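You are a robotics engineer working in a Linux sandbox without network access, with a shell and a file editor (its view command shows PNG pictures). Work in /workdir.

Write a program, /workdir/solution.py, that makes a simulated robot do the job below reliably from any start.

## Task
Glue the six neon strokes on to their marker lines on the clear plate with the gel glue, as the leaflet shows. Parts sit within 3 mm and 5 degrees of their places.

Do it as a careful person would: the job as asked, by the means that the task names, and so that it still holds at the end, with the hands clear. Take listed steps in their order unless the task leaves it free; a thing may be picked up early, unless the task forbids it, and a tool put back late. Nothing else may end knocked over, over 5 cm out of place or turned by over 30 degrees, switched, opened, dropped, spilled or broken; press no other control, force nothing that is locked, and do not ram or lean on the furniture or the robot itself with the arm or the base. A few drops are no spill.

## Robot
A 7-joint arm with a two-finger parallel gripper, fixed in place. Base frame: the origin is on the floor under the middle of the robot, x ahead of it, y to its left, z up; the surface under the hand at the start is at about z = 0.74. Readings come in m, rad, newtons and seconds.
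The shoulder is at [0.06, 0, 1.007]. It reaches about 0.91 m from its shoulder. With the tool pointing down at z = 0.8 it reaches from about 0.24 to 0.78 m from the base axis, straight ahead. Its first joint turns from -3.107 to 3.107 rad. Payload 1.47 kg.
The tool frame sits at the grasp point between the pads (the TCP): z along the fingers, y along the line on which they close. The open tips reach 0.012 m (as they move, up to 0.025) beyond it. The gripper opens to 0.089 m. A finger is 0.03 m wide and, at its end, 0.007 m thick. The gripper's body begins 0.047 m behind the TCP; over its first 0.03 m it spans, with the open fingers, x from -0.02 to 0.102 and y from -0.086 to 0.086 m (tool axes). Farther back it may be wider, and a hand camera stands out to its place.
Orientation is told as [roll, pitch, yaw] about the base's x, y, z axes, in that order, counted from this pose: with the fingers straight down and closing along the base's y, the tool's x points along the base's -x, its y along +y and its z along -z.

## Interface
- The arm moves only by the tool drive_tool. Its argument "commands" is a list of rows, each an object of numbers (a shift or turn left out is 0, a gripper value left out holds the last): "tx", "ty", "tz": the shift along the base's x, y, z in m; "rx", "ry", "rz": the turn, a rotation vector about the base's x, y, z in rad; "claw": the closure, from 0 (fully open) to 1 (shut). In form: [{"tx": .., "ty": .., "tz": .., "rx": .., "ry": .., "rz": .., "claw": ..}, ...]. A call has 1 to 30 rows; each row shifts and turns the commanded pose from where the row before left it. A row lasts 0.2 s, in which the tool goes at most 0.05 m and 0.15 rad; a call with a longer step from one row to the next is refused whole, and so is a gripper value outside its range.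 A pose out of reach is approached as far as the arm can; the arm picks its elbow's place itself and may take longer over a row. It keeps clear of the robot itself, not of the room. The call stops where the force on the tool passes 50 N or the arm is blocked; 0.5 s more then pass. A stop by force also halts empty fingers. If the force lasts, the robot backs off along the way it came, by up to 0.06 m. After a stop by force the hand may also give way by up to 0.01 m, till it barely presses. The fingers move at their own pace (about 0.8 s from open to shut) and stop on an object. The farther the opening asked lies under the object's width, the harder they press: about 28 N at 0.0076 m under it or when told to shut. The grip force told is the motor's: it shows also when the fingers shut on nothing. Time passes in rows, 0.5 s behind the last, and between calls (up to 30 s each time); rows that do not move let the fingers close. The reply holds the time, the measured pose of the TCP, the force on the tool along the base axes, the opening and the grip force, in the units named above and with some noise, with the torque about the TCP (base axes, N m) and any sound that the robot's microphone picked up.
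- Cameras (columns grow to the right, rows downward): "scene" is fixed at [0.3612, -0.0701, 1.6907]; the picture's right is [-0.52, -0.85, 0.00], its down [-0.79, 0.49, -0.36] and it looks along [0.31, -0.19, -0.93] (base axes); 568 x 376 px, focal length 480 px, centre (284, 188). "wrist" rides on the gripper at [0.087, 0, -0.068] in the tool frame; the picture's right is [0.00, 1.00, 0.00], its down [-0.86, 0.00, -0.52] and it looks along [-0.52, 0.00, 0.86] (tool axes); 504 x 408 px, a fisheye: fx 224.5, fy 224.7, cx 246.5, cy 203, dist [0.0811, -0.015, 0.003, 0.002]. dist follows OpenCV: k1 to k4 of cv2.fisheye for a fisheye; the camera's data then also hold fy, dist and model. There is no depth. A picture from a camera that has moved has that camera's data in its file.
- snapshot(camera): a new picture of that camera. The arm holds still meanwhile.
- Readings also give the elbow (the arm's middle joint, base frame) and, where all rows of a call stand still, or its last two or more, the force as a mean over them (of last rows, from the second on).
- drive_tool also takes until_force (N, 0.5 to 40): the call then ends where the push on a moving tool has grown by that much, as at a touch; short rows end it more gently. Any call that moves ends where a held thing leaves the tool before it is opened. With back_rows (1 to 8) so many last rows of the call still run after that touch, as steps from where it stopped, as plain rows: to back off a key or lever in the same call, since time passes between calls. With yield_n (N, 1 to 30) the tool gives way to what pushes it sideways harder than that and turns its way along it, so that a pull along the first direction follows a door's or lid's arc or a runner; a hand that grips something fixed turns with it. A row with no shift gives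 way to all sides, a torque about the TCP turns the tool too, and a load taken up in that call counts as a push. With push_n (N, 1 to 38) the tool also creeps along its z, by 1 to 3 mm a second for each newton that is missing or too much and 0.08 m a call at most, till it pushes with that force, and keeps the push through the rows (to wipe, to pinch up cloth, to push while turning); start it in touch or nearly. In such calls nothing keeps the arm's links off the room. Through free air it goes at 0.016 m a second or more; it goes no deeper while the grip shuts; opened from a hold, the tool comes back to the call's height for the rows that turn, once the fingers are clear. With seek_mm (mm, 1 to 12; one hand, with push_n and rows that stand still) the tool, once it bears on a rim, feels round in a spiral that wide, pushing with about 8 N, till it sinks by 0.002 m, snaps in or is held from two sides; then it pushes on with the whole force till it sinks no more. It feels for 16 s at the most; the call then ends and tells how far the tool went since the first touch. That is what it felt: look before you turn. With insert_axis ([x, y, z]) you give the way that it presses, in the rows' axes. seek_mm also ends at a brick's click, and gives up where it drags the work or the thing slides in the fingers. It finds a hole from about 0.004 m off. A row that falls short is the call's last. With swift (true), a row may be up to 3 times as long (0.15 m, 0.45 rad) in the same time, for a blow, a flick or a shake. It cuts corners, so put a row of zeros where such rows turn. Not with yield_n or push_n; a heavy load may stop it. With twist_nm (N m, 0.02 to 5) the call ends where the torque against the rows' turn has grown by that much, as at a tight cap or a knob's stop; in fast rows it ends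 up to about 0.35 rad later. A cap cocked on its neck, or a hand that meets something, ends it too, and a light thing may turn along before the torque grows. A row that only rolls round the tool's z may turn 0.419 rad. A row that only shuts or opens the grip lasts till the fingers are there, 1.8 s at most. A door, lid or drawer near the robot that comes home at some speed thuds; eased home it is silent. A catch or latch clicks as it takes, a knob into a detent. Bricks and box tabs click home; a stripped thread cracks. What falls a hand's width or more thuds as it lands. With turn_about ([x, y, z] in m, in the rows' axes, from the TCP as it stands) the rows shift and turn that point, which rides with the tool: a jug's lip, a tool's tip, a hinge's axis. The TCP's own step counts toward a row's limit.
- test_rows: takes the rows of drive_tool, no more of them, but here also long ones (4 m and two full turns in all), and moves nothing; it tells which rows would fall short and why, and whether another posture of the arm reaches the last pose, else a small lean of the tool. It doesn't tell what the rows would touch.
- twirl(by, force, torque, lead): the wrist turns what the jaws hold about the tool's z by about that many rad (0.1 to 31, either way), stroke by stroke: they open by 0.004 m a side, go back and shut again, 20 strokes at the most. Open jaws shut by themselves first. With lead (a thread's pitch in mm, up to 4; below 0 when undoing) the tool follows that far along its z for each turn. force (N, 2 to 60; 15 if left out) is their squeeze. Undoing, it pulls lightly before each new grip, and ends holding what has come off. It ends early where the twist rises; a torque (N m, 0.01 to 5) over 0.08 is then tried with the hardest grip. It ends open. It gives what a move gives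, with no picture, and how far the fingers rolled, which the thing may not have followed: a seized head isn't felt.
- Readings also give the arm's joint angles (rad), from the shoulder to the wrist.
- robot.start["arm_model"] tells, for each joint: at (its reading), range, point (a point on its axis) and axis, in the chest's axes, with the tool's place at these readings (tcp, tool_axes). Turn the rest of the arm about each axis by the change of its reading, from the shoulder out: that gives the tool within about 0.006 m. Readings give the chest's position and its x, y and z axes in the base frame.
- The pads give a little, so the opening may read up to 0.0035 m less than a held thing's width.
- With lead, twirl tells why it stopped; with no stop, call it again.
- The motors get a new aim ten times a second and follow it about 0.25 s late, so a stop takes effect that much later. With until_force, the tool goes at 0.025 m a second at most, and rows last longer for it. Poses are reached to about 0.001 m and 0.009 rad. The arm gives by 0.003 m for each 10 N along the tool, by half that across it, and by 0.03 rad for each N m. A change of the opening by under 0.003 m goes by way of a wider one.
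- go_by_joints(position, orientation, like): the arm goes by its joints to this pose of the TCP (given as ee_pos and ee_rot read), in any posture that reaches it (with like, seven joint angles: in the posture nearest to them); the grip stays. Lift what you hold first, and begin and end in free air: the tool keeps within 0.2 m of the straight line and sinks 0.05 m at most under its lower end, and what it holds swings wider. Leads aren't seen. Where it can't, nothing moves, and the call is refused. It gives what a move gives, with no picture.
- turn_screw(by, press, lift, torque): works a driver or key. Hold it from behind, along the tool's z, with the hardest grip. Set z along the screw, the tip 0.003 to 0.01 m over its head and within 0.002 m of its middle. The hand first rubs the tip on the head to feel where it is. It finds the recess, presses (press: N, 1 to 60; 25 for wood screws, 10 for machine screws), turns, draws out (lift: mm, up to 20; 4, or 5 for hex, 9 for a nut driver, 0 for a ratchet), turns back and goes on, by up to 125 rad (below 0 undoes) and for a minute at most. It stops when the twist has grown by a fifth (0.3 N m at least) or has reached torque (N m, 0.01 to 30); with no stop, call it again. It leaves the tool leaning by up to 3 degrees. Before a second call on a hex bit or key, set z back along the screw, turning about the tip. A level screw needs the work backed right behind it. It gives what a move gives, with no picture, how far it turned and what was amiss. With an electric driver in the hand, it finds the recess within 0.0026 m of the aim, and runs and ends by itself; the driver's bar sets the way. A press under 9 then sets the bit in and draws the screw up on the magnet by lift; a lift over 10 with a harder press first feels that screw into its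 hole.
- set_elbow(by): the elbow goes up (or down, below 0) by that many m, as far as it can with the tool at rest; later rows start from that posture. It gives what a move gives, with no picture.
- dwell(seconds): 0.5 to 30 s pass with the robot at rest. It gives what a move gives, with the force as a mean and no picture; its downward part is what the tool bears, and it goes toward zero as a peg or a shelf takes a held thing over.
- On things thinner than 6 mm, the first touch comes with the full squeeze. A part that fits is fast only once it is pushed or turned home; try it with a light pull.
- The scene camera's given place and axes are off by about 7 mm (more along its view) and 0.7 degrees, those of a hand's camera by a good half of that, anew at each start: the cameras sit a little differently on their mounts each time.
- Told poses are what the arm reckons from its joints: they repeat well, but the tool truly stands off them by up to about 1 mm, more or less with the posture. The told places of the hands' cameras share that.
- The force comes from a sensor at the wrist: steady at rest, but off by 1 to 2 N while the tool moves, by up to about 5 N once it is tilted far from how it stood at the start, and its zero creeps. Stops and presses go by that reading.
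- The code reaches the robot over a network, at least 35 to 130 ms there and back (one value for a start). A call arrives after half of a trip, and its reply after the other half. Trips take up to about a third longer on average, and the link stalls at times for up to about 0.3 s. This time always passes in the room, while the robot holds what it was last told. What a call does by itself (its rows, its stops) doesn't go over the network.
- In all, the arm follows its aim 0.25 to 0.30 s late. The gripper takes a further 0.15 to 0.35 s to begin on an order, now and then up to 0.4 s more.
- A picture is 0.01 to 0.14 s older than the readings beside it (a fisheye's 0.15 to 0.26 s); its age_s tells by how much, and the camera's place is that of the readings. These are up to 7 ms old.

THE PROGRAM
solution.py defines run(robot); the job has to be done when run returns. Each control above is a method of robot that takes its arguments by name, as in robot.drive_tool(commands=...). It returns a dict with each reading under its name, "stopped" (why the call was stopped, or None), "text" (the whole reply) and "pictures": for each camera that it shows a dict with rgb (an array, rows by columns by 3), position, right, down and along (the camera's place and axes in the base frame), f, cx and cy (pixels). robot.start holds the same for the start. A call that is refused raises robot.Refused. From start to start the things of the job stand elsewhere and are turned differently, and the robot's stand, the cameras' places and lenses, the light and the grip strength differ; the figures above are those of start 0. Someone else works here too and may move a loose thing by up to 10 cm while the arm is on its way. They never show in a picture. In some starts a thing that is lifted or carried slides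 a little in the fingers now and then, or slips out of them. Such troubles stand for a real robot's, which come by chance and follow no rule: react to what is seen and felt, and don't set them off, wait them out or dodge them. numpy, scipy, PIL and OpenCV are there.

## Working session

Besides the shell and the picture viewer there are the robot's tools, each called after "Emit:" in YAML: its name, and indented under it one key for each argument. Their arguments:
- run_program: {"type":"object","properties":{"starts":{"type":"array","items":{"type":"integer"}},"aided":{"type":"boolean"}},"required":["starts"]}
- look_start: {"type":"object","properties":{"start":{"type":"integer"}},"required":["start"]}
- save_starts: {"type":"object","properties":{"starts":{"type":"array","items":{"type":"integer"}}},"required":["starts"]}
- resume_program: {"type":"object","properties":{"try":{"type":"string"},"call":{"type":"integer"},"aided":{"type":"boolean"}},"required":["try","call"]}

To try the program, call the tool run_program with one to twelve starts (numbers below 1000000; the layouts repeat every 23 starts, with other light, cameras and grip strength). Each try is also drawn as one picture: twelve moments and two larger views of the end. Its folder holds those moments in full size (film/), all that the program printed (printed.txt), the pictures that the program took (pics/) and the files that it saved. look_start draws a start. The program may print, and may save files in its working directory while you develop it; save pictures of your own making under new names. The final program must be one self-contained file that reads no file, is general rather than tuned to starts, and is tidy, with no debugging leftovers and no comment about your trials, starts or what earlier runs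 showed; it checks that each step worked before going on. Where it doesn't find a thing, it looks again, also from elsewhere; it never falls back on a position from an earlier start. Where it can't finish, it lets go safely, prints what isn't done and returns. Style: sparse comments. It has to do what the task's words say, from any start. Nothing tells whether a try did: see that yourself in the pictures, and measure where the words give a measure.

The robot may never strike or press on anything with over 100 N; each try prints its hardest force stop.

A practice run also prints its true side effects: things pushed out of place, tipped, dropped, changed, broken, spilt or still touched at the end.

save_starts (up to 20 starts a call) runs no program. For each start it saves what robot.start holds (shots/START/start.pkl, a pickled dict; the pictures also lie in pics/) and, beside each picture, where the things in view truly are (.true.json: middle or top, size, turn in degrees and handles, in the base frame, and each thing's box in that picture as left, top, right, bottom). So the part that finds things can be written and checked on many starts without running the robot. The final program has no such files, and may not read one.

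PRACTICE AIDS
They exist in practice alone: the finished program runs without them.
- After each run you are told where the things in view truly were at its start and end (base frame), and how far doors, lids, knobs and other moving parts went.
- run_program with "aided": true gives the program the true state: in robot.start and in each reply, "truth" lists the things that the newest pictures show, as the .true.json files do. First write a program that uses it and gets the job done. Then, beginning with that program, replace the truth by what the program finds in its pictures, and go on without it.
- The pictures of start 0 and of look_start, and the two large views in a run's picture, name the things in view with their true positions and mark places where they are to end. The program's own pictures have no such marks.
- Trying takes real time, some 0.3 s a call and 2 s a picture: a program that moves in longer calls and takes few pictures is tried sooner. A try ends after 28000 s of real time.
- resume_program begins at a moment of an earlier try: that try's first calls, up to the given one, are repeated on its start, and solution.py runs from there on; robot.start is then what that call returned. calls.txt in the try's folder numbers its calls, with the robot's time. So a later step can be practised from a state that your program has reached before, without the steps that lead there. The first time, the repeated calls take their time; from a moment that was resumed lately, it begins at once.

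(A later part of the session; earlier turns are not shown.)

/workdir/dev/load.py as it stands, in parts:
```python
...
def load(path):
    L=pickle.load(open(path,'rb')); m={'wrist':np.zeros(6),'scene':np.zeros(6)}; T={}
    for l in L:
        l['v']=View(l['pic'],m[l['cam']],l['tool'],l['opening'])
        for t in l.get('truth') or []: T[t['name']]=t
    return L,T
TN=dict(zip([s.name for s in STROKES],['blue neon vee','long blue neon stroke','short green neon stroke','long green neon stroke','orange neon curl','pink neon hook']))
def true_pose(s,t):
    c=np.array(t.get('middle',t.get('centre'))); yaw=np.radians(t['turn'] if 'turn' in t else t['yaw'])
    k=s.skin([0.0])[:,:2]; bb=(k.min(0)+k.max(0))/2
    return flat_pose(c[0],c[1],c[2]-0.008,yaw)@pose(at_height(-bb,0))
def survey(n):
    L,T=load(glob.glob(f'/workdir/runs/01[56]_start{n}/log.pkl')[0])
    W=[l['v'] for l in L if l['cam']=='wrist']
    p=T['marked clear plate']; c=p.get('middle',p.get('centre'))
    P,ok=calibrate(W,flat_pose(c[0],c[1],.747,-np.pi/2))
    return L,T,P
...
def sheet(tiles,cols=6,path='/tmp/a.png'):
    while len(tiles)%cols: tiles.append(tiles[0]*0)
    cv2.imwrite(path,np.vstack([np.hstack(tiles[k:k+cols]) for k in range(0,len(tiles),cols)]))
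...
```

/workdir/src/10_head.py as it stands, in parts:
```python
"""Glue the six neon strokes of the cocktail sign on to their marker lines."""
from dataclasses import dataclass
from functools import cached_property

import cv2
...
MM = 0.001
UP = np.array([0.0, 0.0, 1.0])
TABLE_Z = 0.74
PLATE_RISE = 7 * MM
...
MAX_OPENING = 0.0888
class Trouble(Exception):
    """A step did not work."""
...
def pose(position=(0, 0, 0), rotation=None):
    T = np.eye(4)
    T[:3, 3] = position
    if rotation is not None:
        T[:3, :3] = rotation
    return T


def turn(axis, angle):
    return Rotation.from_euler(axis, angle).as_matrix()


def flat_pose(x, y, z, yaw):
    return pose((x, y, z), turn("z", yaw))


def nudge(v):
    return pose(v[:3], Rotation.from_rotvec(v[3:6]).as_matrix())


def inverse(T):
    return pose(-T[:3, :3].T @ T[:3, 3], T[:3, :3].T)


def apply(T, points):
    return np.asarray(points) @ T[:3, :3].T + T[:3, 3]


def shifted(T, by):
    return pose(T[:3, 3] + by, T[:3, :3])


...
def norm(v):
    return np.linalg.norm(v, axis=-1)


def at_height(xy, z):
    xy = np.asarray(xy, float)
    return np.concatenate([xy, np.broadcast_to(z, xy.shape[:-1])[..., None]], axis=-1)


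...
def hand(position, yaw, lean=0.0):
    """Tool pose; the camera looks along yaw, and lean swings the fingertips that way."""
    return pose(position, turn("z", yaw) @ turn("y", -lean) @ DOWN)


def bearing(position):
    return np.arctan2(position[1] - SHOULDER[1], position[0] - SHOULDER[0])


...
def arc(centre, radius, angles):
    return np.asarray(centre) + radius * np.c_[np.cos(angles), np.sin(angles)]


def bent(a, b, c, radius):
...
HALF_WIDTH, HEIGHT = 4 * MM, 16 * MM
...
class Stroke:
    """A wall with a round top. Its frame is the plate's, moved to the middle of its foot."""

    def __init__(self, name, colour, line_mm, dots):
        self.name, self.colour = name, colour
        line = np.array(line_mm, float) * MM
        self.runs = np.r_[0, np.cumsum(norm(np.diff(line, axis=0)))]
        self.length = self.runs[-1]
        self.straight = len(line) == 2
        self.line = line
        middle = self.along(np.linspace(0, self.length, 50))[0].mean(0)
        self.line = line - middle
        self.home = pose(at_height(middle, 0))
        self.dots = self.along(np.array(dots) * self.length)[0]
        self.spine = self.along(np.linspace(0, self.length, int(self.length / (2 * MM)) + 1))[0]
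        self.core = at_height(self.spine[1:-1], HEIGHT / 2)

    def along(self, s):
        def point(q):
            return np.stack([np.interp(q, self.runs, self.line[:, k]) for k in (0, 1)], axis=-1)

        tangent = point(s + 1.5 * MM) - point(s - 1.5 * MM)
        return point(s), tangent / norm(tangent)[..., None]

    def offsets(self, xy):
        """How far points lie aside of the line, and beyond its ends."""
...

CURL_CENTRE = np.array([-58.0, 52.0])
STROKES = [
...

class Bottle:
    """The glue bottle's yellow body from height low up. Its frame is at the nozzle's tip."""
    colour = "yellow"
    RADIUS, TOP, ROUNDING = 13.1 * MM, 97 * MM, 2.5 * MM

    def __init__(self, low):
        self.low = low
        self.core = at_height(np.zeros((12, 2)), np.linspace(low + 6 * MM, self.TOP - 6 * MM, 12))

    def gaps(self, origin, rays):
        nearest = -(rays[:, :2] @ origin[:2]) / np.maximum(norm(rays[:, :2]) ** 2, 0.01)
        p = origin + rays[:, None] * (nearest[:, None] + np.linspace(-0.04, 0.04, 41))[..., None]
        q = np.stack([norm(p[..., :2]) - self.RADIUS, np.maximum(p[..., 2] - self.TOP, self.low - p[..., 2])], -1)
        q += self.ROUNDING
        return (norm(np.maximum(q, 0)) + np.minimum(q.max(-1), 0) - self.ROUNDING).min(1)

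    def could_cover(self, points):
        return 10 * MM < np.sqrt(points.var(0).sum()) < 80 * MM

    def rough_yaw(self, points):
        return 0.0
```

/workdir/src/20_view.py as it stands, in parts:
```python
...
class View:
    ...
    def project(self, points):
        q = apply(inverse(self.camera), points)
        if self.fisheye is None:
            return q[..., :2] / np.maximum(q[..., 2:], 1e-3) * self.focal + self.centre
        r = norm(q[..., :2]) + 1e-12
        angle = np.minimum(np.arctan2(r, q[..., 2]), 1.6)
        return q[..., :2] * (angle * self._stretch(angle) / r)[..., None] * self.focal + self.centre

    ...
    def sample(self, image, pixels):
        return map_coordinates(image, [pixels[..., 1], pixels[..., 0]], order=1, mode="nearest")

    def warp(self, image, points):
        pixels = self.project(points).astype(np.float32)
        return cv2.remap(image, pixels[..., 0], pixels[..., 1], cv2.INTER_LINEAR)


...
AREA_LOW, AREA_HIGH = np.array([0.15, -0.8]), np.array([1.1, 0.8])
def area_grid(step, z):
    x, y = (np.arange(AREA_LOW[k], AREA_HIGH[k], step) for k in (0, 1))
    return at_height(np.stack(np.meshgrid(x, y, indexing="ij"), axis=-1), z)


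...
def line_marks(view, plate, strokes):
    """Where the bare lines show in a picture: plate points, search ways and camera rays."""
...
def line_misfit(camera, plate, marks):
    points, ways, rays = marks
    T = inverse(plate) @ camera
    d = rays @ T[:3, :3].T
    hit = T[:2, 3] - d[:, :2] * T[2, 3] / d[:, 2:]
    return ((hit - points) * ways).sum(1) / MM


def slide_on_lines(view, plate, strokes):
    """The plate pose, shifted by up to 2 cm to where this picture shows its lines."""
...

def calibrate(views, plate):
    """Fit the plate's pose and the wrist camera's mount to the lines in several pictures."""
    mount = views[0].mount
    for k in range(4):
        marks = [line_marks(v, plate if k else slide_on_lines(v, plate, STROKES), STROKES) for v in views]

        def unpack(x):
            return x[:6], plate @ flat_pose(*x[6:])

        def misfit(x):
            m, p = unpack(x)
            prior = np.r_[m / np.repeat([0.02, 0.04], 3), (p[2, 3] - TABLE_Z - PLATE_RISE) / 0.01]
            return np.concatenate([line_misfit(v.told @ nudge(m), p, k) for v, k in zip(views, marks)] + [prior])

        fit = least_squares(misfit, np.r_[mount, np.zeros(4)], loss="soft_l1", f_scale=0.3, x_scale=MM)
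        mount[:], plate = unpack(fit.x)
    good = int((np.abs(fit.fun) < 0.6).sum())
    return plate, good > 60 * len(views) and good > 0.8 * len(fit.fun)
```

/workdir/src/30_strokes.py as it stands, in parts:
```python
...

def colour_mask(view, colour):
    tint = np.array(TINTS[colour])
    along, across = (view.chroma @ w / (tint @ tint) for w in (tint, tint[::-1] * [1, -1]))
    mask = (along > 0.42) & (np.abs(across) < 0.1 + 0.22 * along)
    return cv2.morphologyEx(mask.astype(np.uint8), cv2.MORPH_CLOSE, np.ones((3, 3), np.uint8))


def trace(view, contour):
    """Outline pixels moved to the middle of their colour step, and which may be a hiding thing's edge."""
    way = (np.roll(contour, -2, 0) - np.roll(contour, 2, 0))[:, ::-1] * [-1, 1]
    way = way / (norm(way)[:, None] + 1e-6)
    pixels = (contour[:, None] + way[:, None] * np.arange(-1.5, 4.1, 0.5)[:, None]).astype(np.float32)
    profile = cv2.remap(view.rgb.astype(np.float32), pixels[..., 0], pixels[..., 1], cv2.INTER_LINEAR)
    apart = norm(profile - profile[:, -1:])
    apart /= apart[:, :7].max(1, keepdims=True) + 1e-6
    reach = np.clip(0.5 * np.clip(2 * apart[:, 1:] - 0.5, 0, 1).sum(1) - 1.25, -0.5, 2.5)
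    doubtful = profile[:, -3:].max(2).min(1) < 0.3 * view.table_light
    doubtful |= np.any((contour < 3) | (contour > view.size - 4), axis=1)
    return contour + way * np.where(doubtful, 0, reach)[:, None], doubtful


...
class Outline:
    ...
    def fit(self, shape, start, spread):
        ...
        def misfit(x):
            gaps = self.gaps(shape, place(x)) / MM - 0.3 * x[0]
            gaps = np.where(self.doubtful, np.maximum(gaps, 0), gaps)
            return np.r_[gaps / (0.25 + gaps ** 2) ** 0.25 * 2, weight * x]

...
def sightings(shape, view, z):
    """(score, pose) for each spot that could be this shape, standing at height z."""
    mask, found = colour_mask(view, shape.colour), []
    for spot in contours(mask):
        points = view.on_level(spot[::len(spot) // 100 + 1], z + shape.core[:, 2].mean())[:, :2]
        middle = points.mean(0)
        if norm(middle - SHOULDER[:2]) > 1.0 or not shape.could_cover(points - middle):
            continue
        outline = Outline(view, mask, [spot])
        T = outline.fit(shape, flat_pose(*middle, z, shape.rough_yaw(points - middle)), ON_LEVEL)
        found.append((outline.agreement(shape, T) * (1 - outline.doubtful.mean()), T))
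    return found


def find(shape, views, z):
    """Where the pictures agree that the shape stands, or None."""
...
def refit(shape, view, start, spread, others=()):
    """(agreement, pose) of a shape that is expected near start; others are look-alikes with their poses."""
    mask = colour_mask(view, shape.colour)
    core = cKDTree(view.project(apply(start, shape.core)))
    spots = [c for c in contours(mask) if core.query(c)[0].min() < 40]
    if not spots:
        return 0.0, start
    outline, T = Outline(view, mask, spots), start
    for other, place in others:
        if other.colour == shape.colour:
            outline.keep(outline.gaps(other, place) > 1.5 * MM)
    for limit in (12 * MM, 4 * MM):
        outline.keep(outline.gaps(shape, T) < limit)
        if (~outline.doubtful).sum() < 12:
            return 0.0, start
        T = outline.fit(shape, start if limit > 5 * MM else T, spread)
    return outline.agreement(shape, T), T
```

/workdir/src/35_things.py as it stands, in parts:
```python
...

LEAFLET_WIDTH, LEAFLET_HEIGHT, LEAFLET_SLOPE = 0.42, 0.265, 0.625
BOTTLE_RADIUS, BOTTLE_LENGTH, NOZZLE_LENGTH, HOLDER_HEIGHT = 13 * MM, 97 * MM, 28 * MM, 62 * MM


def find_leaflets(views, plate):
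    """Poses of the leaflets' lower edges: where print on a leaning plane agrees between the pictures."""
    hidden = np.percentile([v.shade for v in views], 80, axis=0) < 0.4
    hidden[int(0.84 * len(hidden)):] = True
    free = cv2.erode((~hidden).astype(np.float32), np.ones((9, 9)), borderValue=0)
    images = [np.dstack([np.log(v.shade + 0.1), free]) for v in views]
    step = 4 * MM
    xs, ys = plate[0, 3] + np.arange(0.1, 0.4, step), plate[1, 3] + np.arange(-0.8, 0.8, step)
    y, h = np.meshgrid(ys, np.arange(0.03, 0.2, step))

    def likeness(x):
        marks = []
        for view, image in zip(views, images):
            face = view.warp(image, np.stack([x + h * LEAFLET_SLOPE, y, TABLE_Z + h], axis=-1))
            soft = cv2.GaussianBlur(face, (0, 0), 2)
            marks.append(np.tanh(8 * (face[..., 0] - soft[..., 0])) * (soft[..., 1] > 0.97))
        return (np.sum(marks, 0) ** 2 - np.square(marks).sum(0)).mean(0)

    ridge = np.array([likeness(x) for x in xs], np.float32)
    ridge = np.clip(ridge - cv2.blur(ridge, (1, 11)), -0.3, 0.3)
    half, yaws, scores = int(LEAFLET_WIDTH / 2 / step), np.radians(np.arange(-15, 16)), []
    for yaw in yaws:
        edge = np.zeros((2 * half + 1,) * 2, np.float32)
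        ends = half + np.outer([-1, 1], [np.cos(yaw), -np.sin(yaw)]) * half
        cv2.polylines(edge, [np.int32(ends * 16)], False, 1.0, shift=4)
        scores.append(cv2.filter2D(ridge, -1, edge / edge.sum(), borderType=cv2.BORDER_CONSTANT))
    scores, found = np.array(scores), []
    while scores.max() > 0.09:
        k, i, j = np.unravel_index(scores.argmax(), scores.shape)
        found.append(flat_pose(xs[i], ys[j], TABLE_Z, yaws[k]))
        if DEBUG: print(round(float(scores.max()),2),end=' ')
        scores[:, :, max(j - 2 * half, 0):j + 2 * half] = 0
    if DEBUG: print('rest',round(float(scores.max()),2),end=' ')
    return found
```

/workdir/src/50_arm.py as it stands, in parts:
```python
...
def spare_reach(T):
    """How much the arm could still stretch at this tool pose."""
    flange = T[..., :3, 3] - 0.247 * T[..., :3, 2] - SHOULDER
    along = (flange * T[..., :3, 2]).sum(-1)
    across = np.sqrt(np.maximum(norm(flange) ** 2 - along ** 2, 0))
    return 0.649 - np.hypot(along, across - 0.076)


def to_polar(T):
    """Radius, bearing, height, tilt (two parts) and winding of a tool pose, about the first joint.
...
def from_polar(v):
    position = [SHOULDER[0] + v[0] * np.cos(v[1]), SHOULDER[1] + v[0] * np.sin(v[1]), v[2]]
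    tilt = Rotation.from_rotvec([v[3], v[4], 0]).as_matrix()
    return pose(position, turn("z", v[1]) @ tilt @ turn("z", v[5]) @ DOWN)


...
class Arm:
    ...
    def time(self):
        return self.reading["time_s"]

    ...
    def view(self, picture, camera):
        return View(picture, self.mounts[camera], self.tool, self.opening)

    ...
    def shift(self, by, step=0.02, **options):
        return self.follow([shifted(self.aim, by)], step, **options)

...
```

View /tmp/a.png

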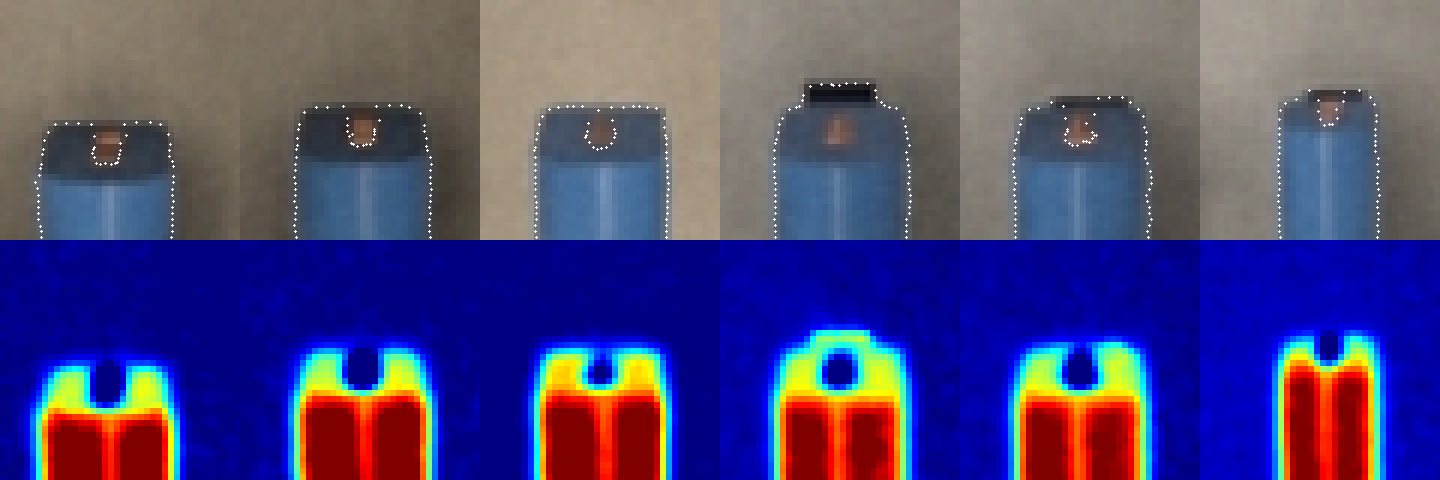

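```bash
cd /workdir; python3 - <<'E'
p='/workdir/src/30_strokes.py'; s=open(p).read()
s=s.replace('''def colour_mask(view, colour):''','''def colour_mask(view, colour, closing):''')
s=s.replace("np.ones((3, 3), np.uint8))","np.ones((closing, closing), np.uint8))")
s=s.replace("mask, found = colour_mask(view, shape.colour), []","mask, found = colour_mask(view, shape.colour, 3), []")
s=s.replace("    mask = colour_mask(view, shape.colour)\n","    mask = colour_mask(view, shape.colour, 7)\n")
s=s.replace("doubtful = profile[:, -3:].max(2).min(1) < 0.3 * view.table_light","light = profile.max(2) / view.table_light\n    doubtful = (light[:, -3:].min(1) < 0.3) | (light[:, 4:].min(1) < np.minimum(0.25, 0.7 * light[:, 0]))")
s=s.replace("np.where(self.doubtful, np.maximum(gaps, 0), gaps)","np.where(self.doubtful, np.maximum(gaps - 0.3, 0), gaps)")
open(p,'w').write(s)

p='/workdir/src/35_things.py'; s=open(p).read()
s=s.replace("BOTTLE_RADIUS, BOTTLE_LENGTH, NOZZLE_LENGTH, HOLDER_HEIGHT = 13 * MM, 97 * MM, 28 * MM, 62 * MM\n","")
s=s.replace("        if DEBUG: print(round(float(scores.max()),2),end=' ')\n","").replace("    if DEBUG: print('rest',round(float(scores.max()),2),end=' ')\n","")
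s=s.replace('''def find_leaflets(views, plate):
    """Poses of the leaflets' lower edges: where print on a leaning plane agrees between the pictures."""
    hidden = np.percentile([v.shade for v in views], 80, axis=0) < 0.4
    hidden[int(0.84 * len(hidden)):] = True
    free = cv2.erode((~hidden).astype(np.float32), np.ones((9, 9)), borderValue=0)
''','''def past_the_hand(views):
    """1 at the pixels that the hand leaves free in these wrist pictures."""
    hidden = np.percentile([v.shade for v in views], 80, axis=0) < 0.4
    hidden[int(0.84 * len(hidden)):] = True
    return cv2.erode((~hidden).astype(np.float32), np.ones((9, 9)), borderValue=0)


def bare_table(views):
    """Which cells of area_grid some picture shows to be bare table."""
    grid, free = area_grid(CELL, TABLE_Z), past_the_hand(views)
    bare = [v.warp(free * (v.shade > 0.55) * (norm(v.chroma) < 0.3), grid) > 0.5 for v in views]
    return np.any(bare, axis=0)


def find_leaflets(views, plate):
    """Poses of the leaflets' lower edges: where print on a leaning plane agrees between the pictures."""
    free = past_the_hand(views)
''')
s=s.replace("0.265, 0.625\n","0.265, 0.625\nCELL = 4 * MM\n")
s=s.replace("    step = 4 * MM\n","").replace(", step)",", CELL)").replace("/ 2 / step","/ 2 / CELL")
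open(p,'w').write(s)

p='/workdir/src/10_head.py'; s=open(p).read()
s=s.replace('''    def __init__(self, name, colour, line_mm, dots):
        self.name, self.colour = name, colour''','''    def __init__(self, name, colour, line_mm, dots, holds):
        self.name, self.colour = name, colour''')
s=s.replace('''        self.dots = self.along(np.array(dots) * self.length)[0]
''','''        self.homes = [self.home, self.home @ flat_pose(0, 0, 0, np.pi)] if self.straight else [self.home]
        self.dots = np.array(dots) * self.length
        self.holds = [self._wall_hold(h * MM) if np.isscalar(h) else self._span_hold(*h) for h in holds]
''')
s=s.replace('''    def along(self, s):''','''    def _wall_hold(self, s):
        p, t = self.along(s % self.length)
        return flat_pose(*p, 0, np.arctan2(t[1], t[0])), 2 * HALF_WIDTH

    def _span_hold(self, degrees, shift_mm):
        centre = at_height(CURL_CENTRE * MM, 0) - self.home[:3, 3]
        place = pose(centre, turn("z", np.radians(degrees + 90))) @ pose((shift_mm * MM, 0, 0))
        return place, 2 * (CURL_RADIUS * MM + HALF_WIDTH)

    def along(self, s):''')
s=s.replace('''    """A wall with a round top. Its frame is the plate's, moved to the middle of its foot."""''','''    """A wall with a round top. Its frame is the plate's, moved to the middle of its foot.

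    dots are shares of its length. A hold is a place on the wall (mm from the start, or from the end
    if below 0) or, across the curl, a direction and a shift."""''')
a=s.index('CURL_CENTRE = np'); b=s.index('class Bottle')
s=s[:a]+'''CURL_CENTRE, CURL_RADIUS = np.array([-58.0, 52.0]), 21
STROKES = [
    Stroke("blue vee", "blue", bent((-58, 25), (0, -33), (58, 25), 12), (0.12, 0.5, 0.88), (42, -42, 22, -22)),
    Stroke("long blue stroke", "blue", [(-62, 40), (62, 40)], (0.2, 0.5, 0.8), (62, 45, -45, 25, -25)),
    Stroke("short green stroke", "green", [(0, -38), (0, -72)], (0.27, 0.73), (17,)),
    Stroke("long green stroke", "green", [(-36, -83), (36, -83)], (0.2, 0.8), (36, 13, -13)),
    Stroke("orange curl", "orange", arc(CURL_CENTRE, CURL_RADIUS, np.radians(np.linspace(-5, 205, 15))),
           (0.25, 0.75), ((10, 0), (12, 5), (14, 7))),
    Stroke("pink hook", "pink", bent((12, 50), (28, 78), (66, 84), 15), (0.3, 0.8), (-15, -11, 10, 7)),
]


'''+s[b:]
s+='''

BOTTLE, BOTTLE_IN_HOLDER = Bottle(32.5 * MM), Bottle(44.5 * MM)
HOLDER_FLOOR, HOLDER_DEPTH = 12 * MM, 48 * MM
'''
open(p,'w').write(s)

p='/workdir/src/20_view.py'; s=open(p).read()
a=s.index('def calibrate(')
s=s[:a]+'''def calibrate(views, plate, level_known):
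    """Fit the plate's pose and the wrist camera's mount to the lines in several pictures."""
    mount, level = views[0].mount, plate[2, 3]
    for k in range(4):
        marks = [line_marks(v, plate if k else slide_on_lines(v, plate, STROKES), STROKES) for v in views]

        def unpack(x):
            return x[:6], plate @ flat_pose(*x[6:])

        def misfit(x):
            m, p = unpack(x)
            prior = np.r_[m / np.repeat([0.02, 0.04], 3), (p[2, 3] - level) / (0.02 * MM if level_known else 0.01)]
            return np.concatenate([line_misfit(v.told @ nudge(m), p, k) for v, k in zip(views, marks)] + [prior])

        fit = least_squares(misfit, np.r_[mount, np.zeros(4)], loss="soft_l1", f_scale=0.3, x_scale=MM)
        mount[:], plate = unpack(fit.x)
    good = int((np.abs(fit.fun) < 0.6).sum())
    if good < 40 * len(views) or good < 0.75 * len(fit.fun):
        raise Trouble("the marker lines do not show clearly")
    return plate


def track_plate(view, plate, strokes):
    """The plate's pose, trimmed by the lines of these strokes, and how many marks bear it out."""
    spread = np.array([1.5 * MM, 1.5 * MM, 0.004])
    marks = line_marks(view, plate, strokes)

    def place(x):
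        return plate @ flat_pose(*(x * spread)[:2], 0, x[2] * spread[2])

    fit = least_squares(lambda x: np.r_[line_misfit(view.camera, place(x), marks), x / 2], np.zeros(3),
                        loss="soft_l1", f_scale=0.3)
    return place(fit.x), int((np.abs(fit.fun[:-3]) < 0.7).sum())


def dot_shows(view, plate, stroke, s):
    """Whether the line is covered by something pale at this place."""
    spots = stroke.along(s + np.arange(-3, 4) * MM)[0]
    return view.sample(view.shade, view.project(apply(plate @ stroke.home, at_height(spots, MM)))).max() > 0.55
'''
open(p,'w').write(s)
E
cat > src/60_room.py <<'E'
# ---------------------------------------------------------------- the room and the hand in it

PLATE_HALF = np.array([0.112, 0.117])
CLUTTER_HEIGHT = 30 * MM
TIP_RISE, FINGER_HALF = 5 * MM, 15 * MM


def finger_reach(opening):
    return 0.025 - 0.013 * (max(opening - 0.015, 0) / (MAX_OPENING - 0.015)) ** 2


def box_points(x, y, z, step):
    sides = [np.linspace(a, b, int(np.ceil((b - a) / step)) + 1) for a, b in (x, y, z)]
    p = np.stack(np.meshgrid(*sides), axis=-1).reshape(-1, 3)
    return p[np.any((p == p.min(0)) | (p == p.max(0)), axis=1)]


@lru_cache
def hand_points(opening):
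    half, tip = opening / 2, finger_reach(opening)
    wing = max(0.068, half + 0.045)
    finger = np.vstack([box_points((-FINGER_HALF, FINGER_HALF), (half, half + 0.0065), (0, tip), 5 * MM),
                        box_points((-0.01, 0.01), (half, half + 0.013), (-0.012, tip - 0.011), 7 * MM),
                        box_points((-0.018, 0.018), (half, half + 0.02), (-0.042, -0.012), 0.015)])
    return np.vstack([finger, finger * [1, -1, 1],
                      box_points((-0.03, 0.03), (-wing, wing), (-0.12, -0.042), 0.02),
                      box_points((0.03, 0.104), (-0.03, 0.03), (-0.1, -0.047), 0.02),
                      box_points((-0.055, 0.055), (-0.055, 0.055), (-0.32, -0.12), 0.04)])


class Room:
    """What stands where."""

    def __init__(self, plate, holder, leaflets, bare):
        self.plate, self.holder, self.leaflets = plate, holder, leaflets
        self.strokes = {}
        self.bare = bare
        self.to_clutter = None

    @property
    def table(self):
        return self.plate[2, 3] - PLATE_RISE

    def note_clutter(self):
        """Whatever is neither bare table nor one of the known things counts as low clutter."""
        grid = area_grid(CELL, self.table)
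        known = np.all(np.abs(apply(inverse(self.plate), grid)[..., :2]) < PLATE_HALF + CELL, axis=-1)
        for stroke, T in self.strokes.items():
            known |= stroke.offsets(apply(inverse(T), grid)[..., :2])[0] < 12 * MM
        self.bare |= known
        clutter = cv2.morphologyEx((~self.bare).astype(np.uint8), cv2.MORPH_OPEN, np.ones((3, 3), np.uint8))
        self.to_clutter = (cv2.distanceTransform(1 - clutter, cv2.DIST_L2, 5) - 1) * CELL

    def clearance(self, points, ignore=()):
        """The least room between these points and anything, beyond a margin that suits that thing."""
        h = points[:, 2] - self.table
        gaps = [h.min() - 1.2 * MM]
        for leaflet in self.leaflets:
            p = apply(inverse(leaflet), points)
            face = (h * LEAFLET_SLOPE - p[:, 0]) / np.hypot(1, LEAFLET_SLOPE)
            gaps.append(np.max([face - 5 * MM, np.abs(p[:, 1]) - LEAFLET_WIDTH / 2 - 0.03,
                                h - LEAFLET_HEIGHT - 0.01], axis=0).min())
        if BOTTLE not in ignore:
            aside = norm(points[:, :2] - self.holder[:2, 3])
            gaps.append(np.maximum(aside - 0.028, h - HOLDER_FLOOR - BOTTLE.TOP - 8 * MM).min())
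        low, h = points[h < 0.06], h[h < 0.06]
        if len(low):
            outside = (np.abs(apply(inverse(self.plate), low)[:, :2]) - PLATE_HALF).max(1)
            gaps.append(np.maximum(outside, h - PLATE_RISE - 1.5 * MM).min())
            cells = ((low[:, :2] - AREA_LOW) / CELL).T
            gaps.append(np.maximum(map_coordinates(self.to_clutter, cells, order=1), h - CLUTTER_HEIGHT).min())
            for stroke, T in self.strokes.items():
                p = apply(inverse(T), low)
                p = p[norm(p) < 0.1]
                if stroke not in ignore and len(p):
                    aside, beyond = stroke.offsets(p[:, :2])
                    gaps.append(np.max([aside - HALF_WIDTH, beyond, p[:, 2] - HEIGHT], axis=0).min() - 1.5 * MM)
        return min(gaps)

    def allows(self, T, opening, ignore=(), rise=0.0):
        """Whether the hand can stand at T, and go straight up from there by rise."""
        top = shifted(T, rise * UP)
        if min(spare_reach(T), spare_reach(top)) < 0.012 or not 0.25 < to_polar(T)[5] < 2 * np.pi - 0.25:
            return False
        return all(self.clearance(apply(P, hand_points(opening)), ignore) >= 0 for P in (T, top))


# ---------------------------------------------------------------- choosing grips

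LEANS = (0, 0.15, 0.3, 0.45, 0.6, -0.15, -0.3, -0.45, -0.6)
ROLLS = (0.15, -0.15, 0.3, -0.3, 0.4, -0.4, 0.5, -0.5)
LIFT = 0.04


class Grip:
    """A way to hold a stroke. Rolled, the hand takes it from the side and tips it into line."""

    def __init__(self, stroke, rank, flip, lean, roll=0.0):
        place, self.width = stroke.holds[rank]
        self.stroke, self.roll = stroke, roll
        self.spread, self.slack = self.width + (0.009 if roll else 0.014), self.width + 0.005
        tip, slant, band = finger_reach(self.width), abs(lean), 5 * MM
        ahead = min(band / max(np.tan(slant), 1e-6), 2 * FINGER_HALF / np.cos(slant) - band * np.tan(slant))
        corner = -np.copysign((ahead - band * np.tan(slant)) / 2, lean)
        rise = TIP_RISE - 2 * MM * min(slant / 0.3, 1)
        lowest = np.array([np.copysign(FINGER_HALF, lean), 0, tip])
        self.place = place @ flat_pose(0, 0, 0, flip)
        self.upright = hand((corner, 0, rise), 0, lean) @ pose(-lowest)
        self.cost = 0.25 * rank + 2.5 * slant + 6 * abs(roll)

    def holding(self, T):
        """The tool's pose when it holds the stroke standing at T."""
        return T @ self.place @ self.upright

    def taking(self, T):
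        if not self.roll:
            return self.holding(T)
        rolled = pose((0, 0, HEIGHT / 2), turn("x", self.roll)) @ pose((0, 0, -HEIGHT / 2)) @ self.upright
        sunk = min(apply(rolled, hand_points(self.spread))[:, 2].min() - 1.5 * MM, 0)
        return T @ self.place @ shifted(rolled, -sunk * UP)

    def can_take(self, room, T):
        return room.allows(self.taking(T), self.spread, [self.stroke] if self.roll else [], LIFT)

    def can_leave(self, room, T):
        return room.allows(self.holding(T), self.slack, [self.stroke], LIFT)


def grips(stroke, rolls=(0.0,)):
    return [Grip(stroke, rank, flip, lean, roll) for rank in range(len(stroke.holds))
            for flip in (0, np.pi) for lean in LEANS for roll in rolls]


def placing_ways(room, stroke):
    """Each grip and home with which the stroke can be stood on its line."""
    return [(grip, home) for grip in grips(stroke) for home in stroke.homes
            if grip.can_leave(room, room.plate @ home)]


def direct_way(room, ways, T):
    """The best of these ways that can also take the stroke at T, or None."""
    def cost(way):
        grip, home = way
        return grip.cost + 0.12 * abs(to_polar(grip.taking(T))[5] - to_polar(grip.holding(room.plate @ home))[5])

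    return next((way for way in sorted(ways, key=cost) if way[0].can_take(room, T)), None)


def free_spots(room, stroke, near):
    """Bare places on the table in easy reach, the nearest first."""
    b = bearing(room.plate[:3, 3])
    spots = [from_polar([r, b + a, room.table, 0, 0, 1])[:3, 3]
             for r in np.arange(0.38, 0.65, 0.04) for a in np.arange(-0.8, 0.81, 0.08)]
    reach = norm(stroke.spine).max() + 0.035
    disc = at_height(np.vstack([arc((0, 0), r, np.arange(0, 6.28, 0.2)) for r in np.arange(0, reach, 0.008)]), 4 * MM)
    spots.sort(key=lambda p: norm(p - near) + norm(p - room.plate[:3, 3]))
    return (p for p in spots if room.clearance(p + disc, [stroke]) > 0)


def resting_place(room, stroke, ways, can_leave, near):
    """A pose on the table where the stroke can be left and then taken to its line; None if there is none."""
    for spot in islice(free_spots(room, stroke, near), 6):
        for yaw in np.radians([0, 30, -30, 60, -60, 90, -90, 120, -120, 150, -150, 180]):
            T = pose(spot, room.plate[:3, :3] @ turn("z", yaw))
            if can_leave(T) and direct_way(room.with_stroke(stroke, T), ways, T):
                return T
    return None


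def staging_way(room, stroke, ways, T):
    """A grip that takes the stroke at T and a better place to leave it."""
    takers = (g for g in sorted(grips(stroke, (0.0, *ROLLS)), key=lambda g: g.cost) if g.can_take(room, T))
    for grip in islice(takers, 5):
        rest = resting_place(room, stroke, ways, lambda R: grip.can_leave(room, R), T[:3, 3])
        if rest is not None:
            return grip, rest
    raise Trouble(f"the {stroke.name} lies where the hand cannot take it")
E
python3 - <<'E'
p='/workdir/src/60_room.py'; s=open(p).read()
s=s.replace('''    def note_clutter(''','''    def with_stroke(self, stroke, T):
        room = copy(self)
        room.strokes = {**self.strokes, stroke: T}
        return room

    def note_clutter(''')
open(p,'w').write(s)
p='/workdir/src/10_head.py'; s=open(p).read()
s=s.replace("from dataclasses import dataclass\nfrom functools import cached_property\n","from copy import copy\nfrom functools import cached_property, lru_cache\nfrom itertools import islice\n")
open(p,'w').write(s)
p='/workdir/dev/load.py'; s=open(p).read()
s=s.replace("P,ok=calibrate(W,flat_pose(c[0],c[1],.747,-np.pi/2))","P=calibrate(W,flat_pose(c[0],c[1],.747,-np.pi/2),True)")
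s+='''
def make_room(n):
    L,T,P=survey(n); W=[l['v'] for l in L if l['cam']=='wrist']
    R=Room(P,find(BOTTLE_IN_HOLDER,W,.752),find_leaflets(W,P),bare_table(W))
    for s in STROKES: R.strokes[s]=true_pose(s,T[TN[s.name]])
    R.note_clutter(); return R
'''
open(p,'w').write(s)
E
cat > dev/t16.py <<'E'
import sys,time; sys.path.insert(0,'/workdir/dev')
from load import *
ims=[]
def desc(g): 
    return f"c{g.cost:.1f}"+(f"r{g.roll}" if g.roll else '')
for n in range(23):
    R=make_room(n); out=[]; t0=time.process_time()
    im=cv2.cvtColor(np.uint8(np.clip(R.to_clutter*4000+60,0,255)*(R.to_clutter>0)),cv2.COLOR_GRAY2BGR)
    for s,S in R.strokes.items(): cv2.polylines(im,[np.int32((apply(S,s.core)[:,:2]-AREA_LOW)/CELL)[:,::-1].copy()],False,(0,0,255))
    for l in R.leaflets: cv2.polylines(im,[np.int32((apply(l,[[0,-.21,0],[0,.21,0]])[:,:2]-AREA_LOW)/CELL)[:,::-1].copy()],False,(255,0,0))
    ims.append(im[::-1,::-1])
    for s in STROKES:
        ways=placing_ways(R,s); S=R.strokes[s]; w=direct_way(R,ways,S)
        if w: out.append(f'{len(ways)}:{desc(w[0])}')
        else:
            try: g,rest=staging_way(R,s,ways,S); out.append(f'{len(ways)}:STAGE {desc(g)}')
            except Trouble: out.append(f'{len(ways)}:FAIL')
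        R.strokes[s]=R.plate@s.home
    print(n,' '.join(f'{o:18}' for o in out),round(time.process_time()-t0,1))
sheet(ims[:16],4)
E
python3 dev/t16.py
```

```text
0 62:c0.0            100:c0.0           28:c0.0            48:c0.2            29:c0.2            14:STAGE c1.1      0.3
1 46:c0.0            64:STAGE c3.0r0.5  12:c0.0            48:c0.2            21:c0.6            0:FAIL             0.6
2 70:c0.0            132:c0.0           32:c0.0            48:c0.5            29:c0.2            25:c0.0            0.4
3 68:c0.0            132:c0.0           32:c0.0            48:STAGE c3.0r0.5  29:c0.2            23:c0.0            0.4
4 72:c0.0            132:c0.0           16:c0.0            48:c0.2            20:c0.2            26:c0.0            0.4
5 66:c0.0            132:c0.0           32:c0.0            48:STAGE c1.5      29:c0.2            21:c0.0            0.4
6 72:c0.0            132:c0.2           16:c0.0            48:c0.6            20:c0.2            26:c0.0            0.3
7 68:c0.0            132:c0.0           32:c0.0            48:c0.2            29:c0.2            23:c0.0            0.4
8 68:c0.0            132:c0.0           32:c0.0            48:c0.2            29:c0.6            23:c0.0            0.4
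9 72:c0.0            132:c0.0           16:STAGE c2.4r-0.4 48:c0.2            15:c0.2            26:c0.0            0.4
10 70:c0.0            132:c0.0           32:c0.0            48:c0.2            29:c0.2            25:c0.0            0.3
11 68:c0.0            132:c0.0           32:c0.0            48:c0.2            29:c0.2            23:c0.0            0.3
12 58:c0.0            124:c0.0           14:c0.0            48:c0.9            25:c0.2            14:c0.4            0.3
13 70:c0.0            132:c0.5           32:c0.4            48:c0.2            29:c0.2            25:c0.0            0.3
14 72:c0.0            132:c0.0           16:STAGE c2.4r-0.4 48:c0.2            15:c0.2            26:c0.0            0.3
15 68:c0.0            132:c0.0           32:c0.0            48:c0.2            29:c0.2            23:c0.0            0.3
16 70:c0.2            132:c0.0           16:c0.0            48:c0.2            20:STAGE c0.8      25:c0.0            0.3
17 72:c0.0            132:c0.0           32:c0.0            48:c2.0            29:c0.2            26:c0.0            0.3
18 66:c0.0            132:c0.0           32:c0.0            48:c0.2            29:c0.2            21:c0.4            0.3
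19 72:c0.0            132:FAIL           32:c0.0            48:c0.2            29:c0.2            26:STAGE c0.5      0.7
20 68:c0.0            132:c0.2           32:c0.0            48:c0.5            29:c0.2            23:c0.0            0.3
21 72:c0.0            132:c0.0           16:c0.4            48:c0.2            15:STAGE c0.8      26:c0.0            0.3
22 72:c0.0            132:c0.0           32:c0.0            48:c0.2            29:c0.2            26:c0.0            0.3
```

View /tmp/a.png

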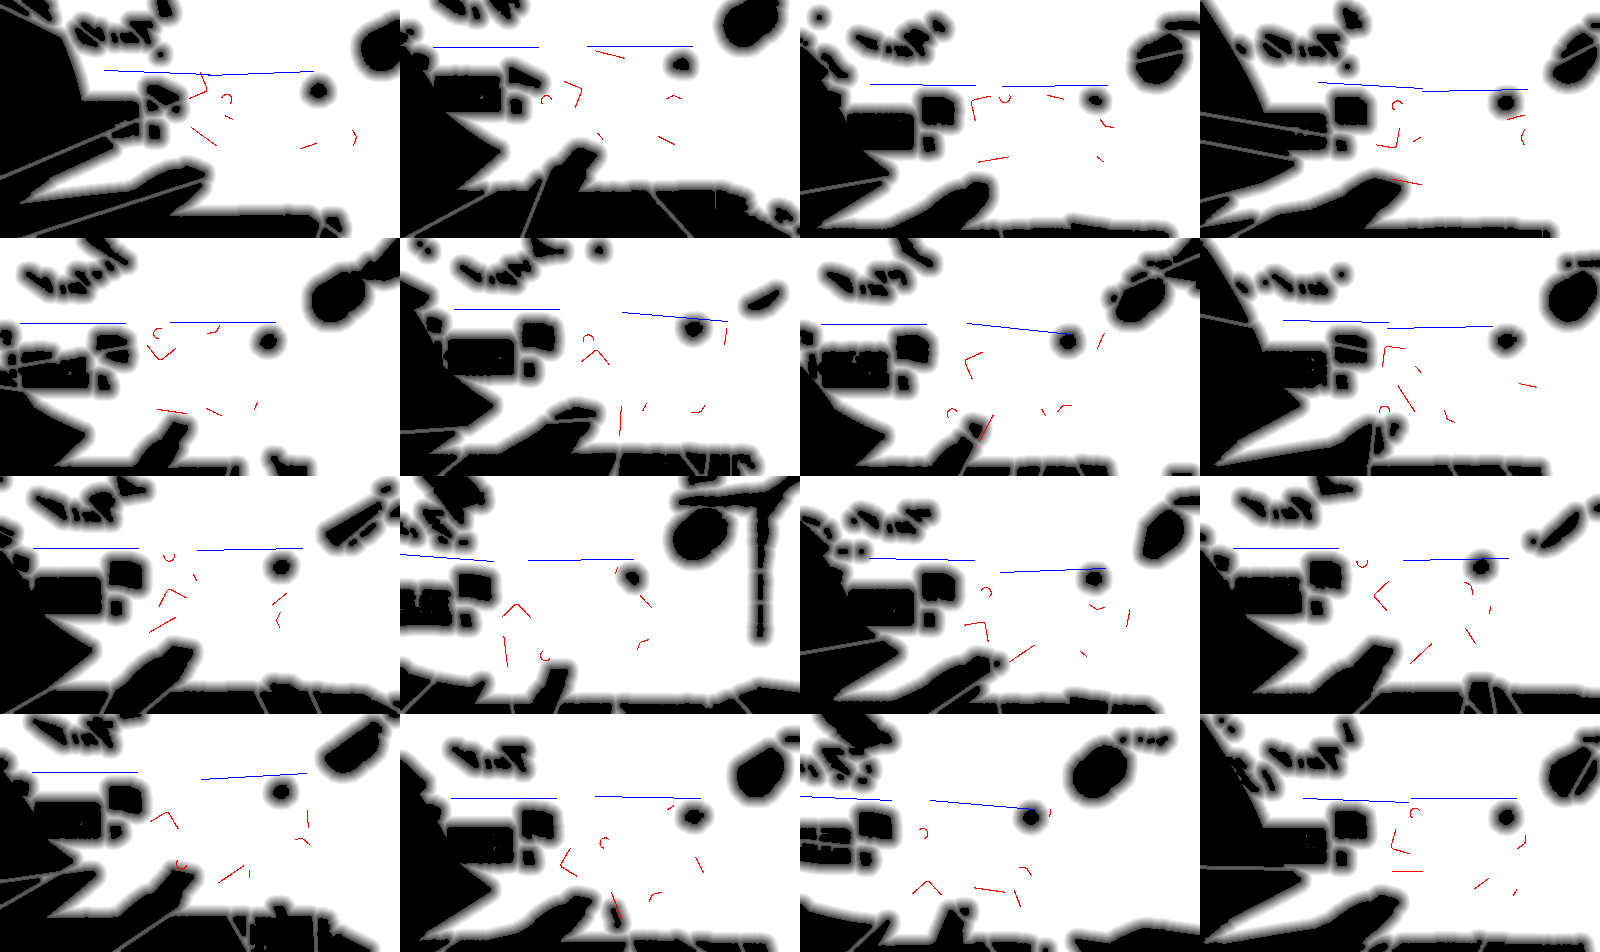

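```bash
cd /workdir; python3 - <<'E'
p='/workdir/src/60_room.py'; s=open(p).read()
s=s.replace('''box_points((-0.03, 0.03), (-wing, wing), (-0.12, -0.042), 0.02),
                      box_points((0.03, 0.104)''','''box_points((-0.02, 0.02), (-wing, wing), (-0.077, -0.044), 0.012),
                      box_points((-0.035, 0.035), (-0.068, 0.068), (-0.12, -0.077), 0.02),
                      box_points((0.02, 0.104)''')
s=s.replace("wing = max(0.068, half + 0.045)","wing = max(0.065, half + 0.044)")
s=s.replace('''            gaps.append(np.maximum(aside - 0.028, h - HOLDER_FLOOR - BOTTLE.TOP - 8 * MM).min())''','''            radius = np.where(h < HOLDER_FLOOR + HOLDER_DEPTH + 5 * MM, 0.026, 0.021)
            gaps.append(np.maximum(aside - radius, h - HOLDER_FLOOR - BOTTLE.TOP - 8 * MM).min())''')
open(p,'w').write(s)
p='/workdir/src/10_head.py'; s=open(p).read()
s=s.replace("(-15, -11, 10, 7)","(-15, -11, 10, 13, 16)").replace("(36, 13, -13)","(36, 13, -13, 8, -8)")
open(p,'w').write(s)
E
python3 dev/t16.py | grep -E "STAGE|FAIL"
```

```text
0 62:c0.0            100:c0.0           28:c0.0            112:c0.2           29:c0.2            19:STAGE c1.1      0.4
1 46:c0.0            64:STAGE c3.0r0.5  12:c0.0            112:c0.2           21:c0.6            10:c2.2            0.3
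3 68:c0.0            132:c0.0           32:c0.0            112:STAGE c2.4r0.4 29:c0.2            30:c0.0            0.5
9 72:c0.0            132:c0.0           16:STAGE c1.8r-0.3 112:c0.2           15:c0.2            38:c0.0            0.4
14 72:c0.0            132:c0.0           16:STAGE c0.9r-0.15 112:c0.2           15:c0.2            38:c0.0            0.4
16 70:c0.2            132:c0.0           16:c0.0            112:c0.2           20:STAGE c0.8      36:c0.0            0.4
19 72:c0.0            132:FAIL           32:c0.0            112:c0.2           29:c0.2            38:c2.2            0.7
21 72:c0.0            132:c0.0           16:c0.4            112:c0.2           15:STAGE c0.8      38:c0.0            0.4
```

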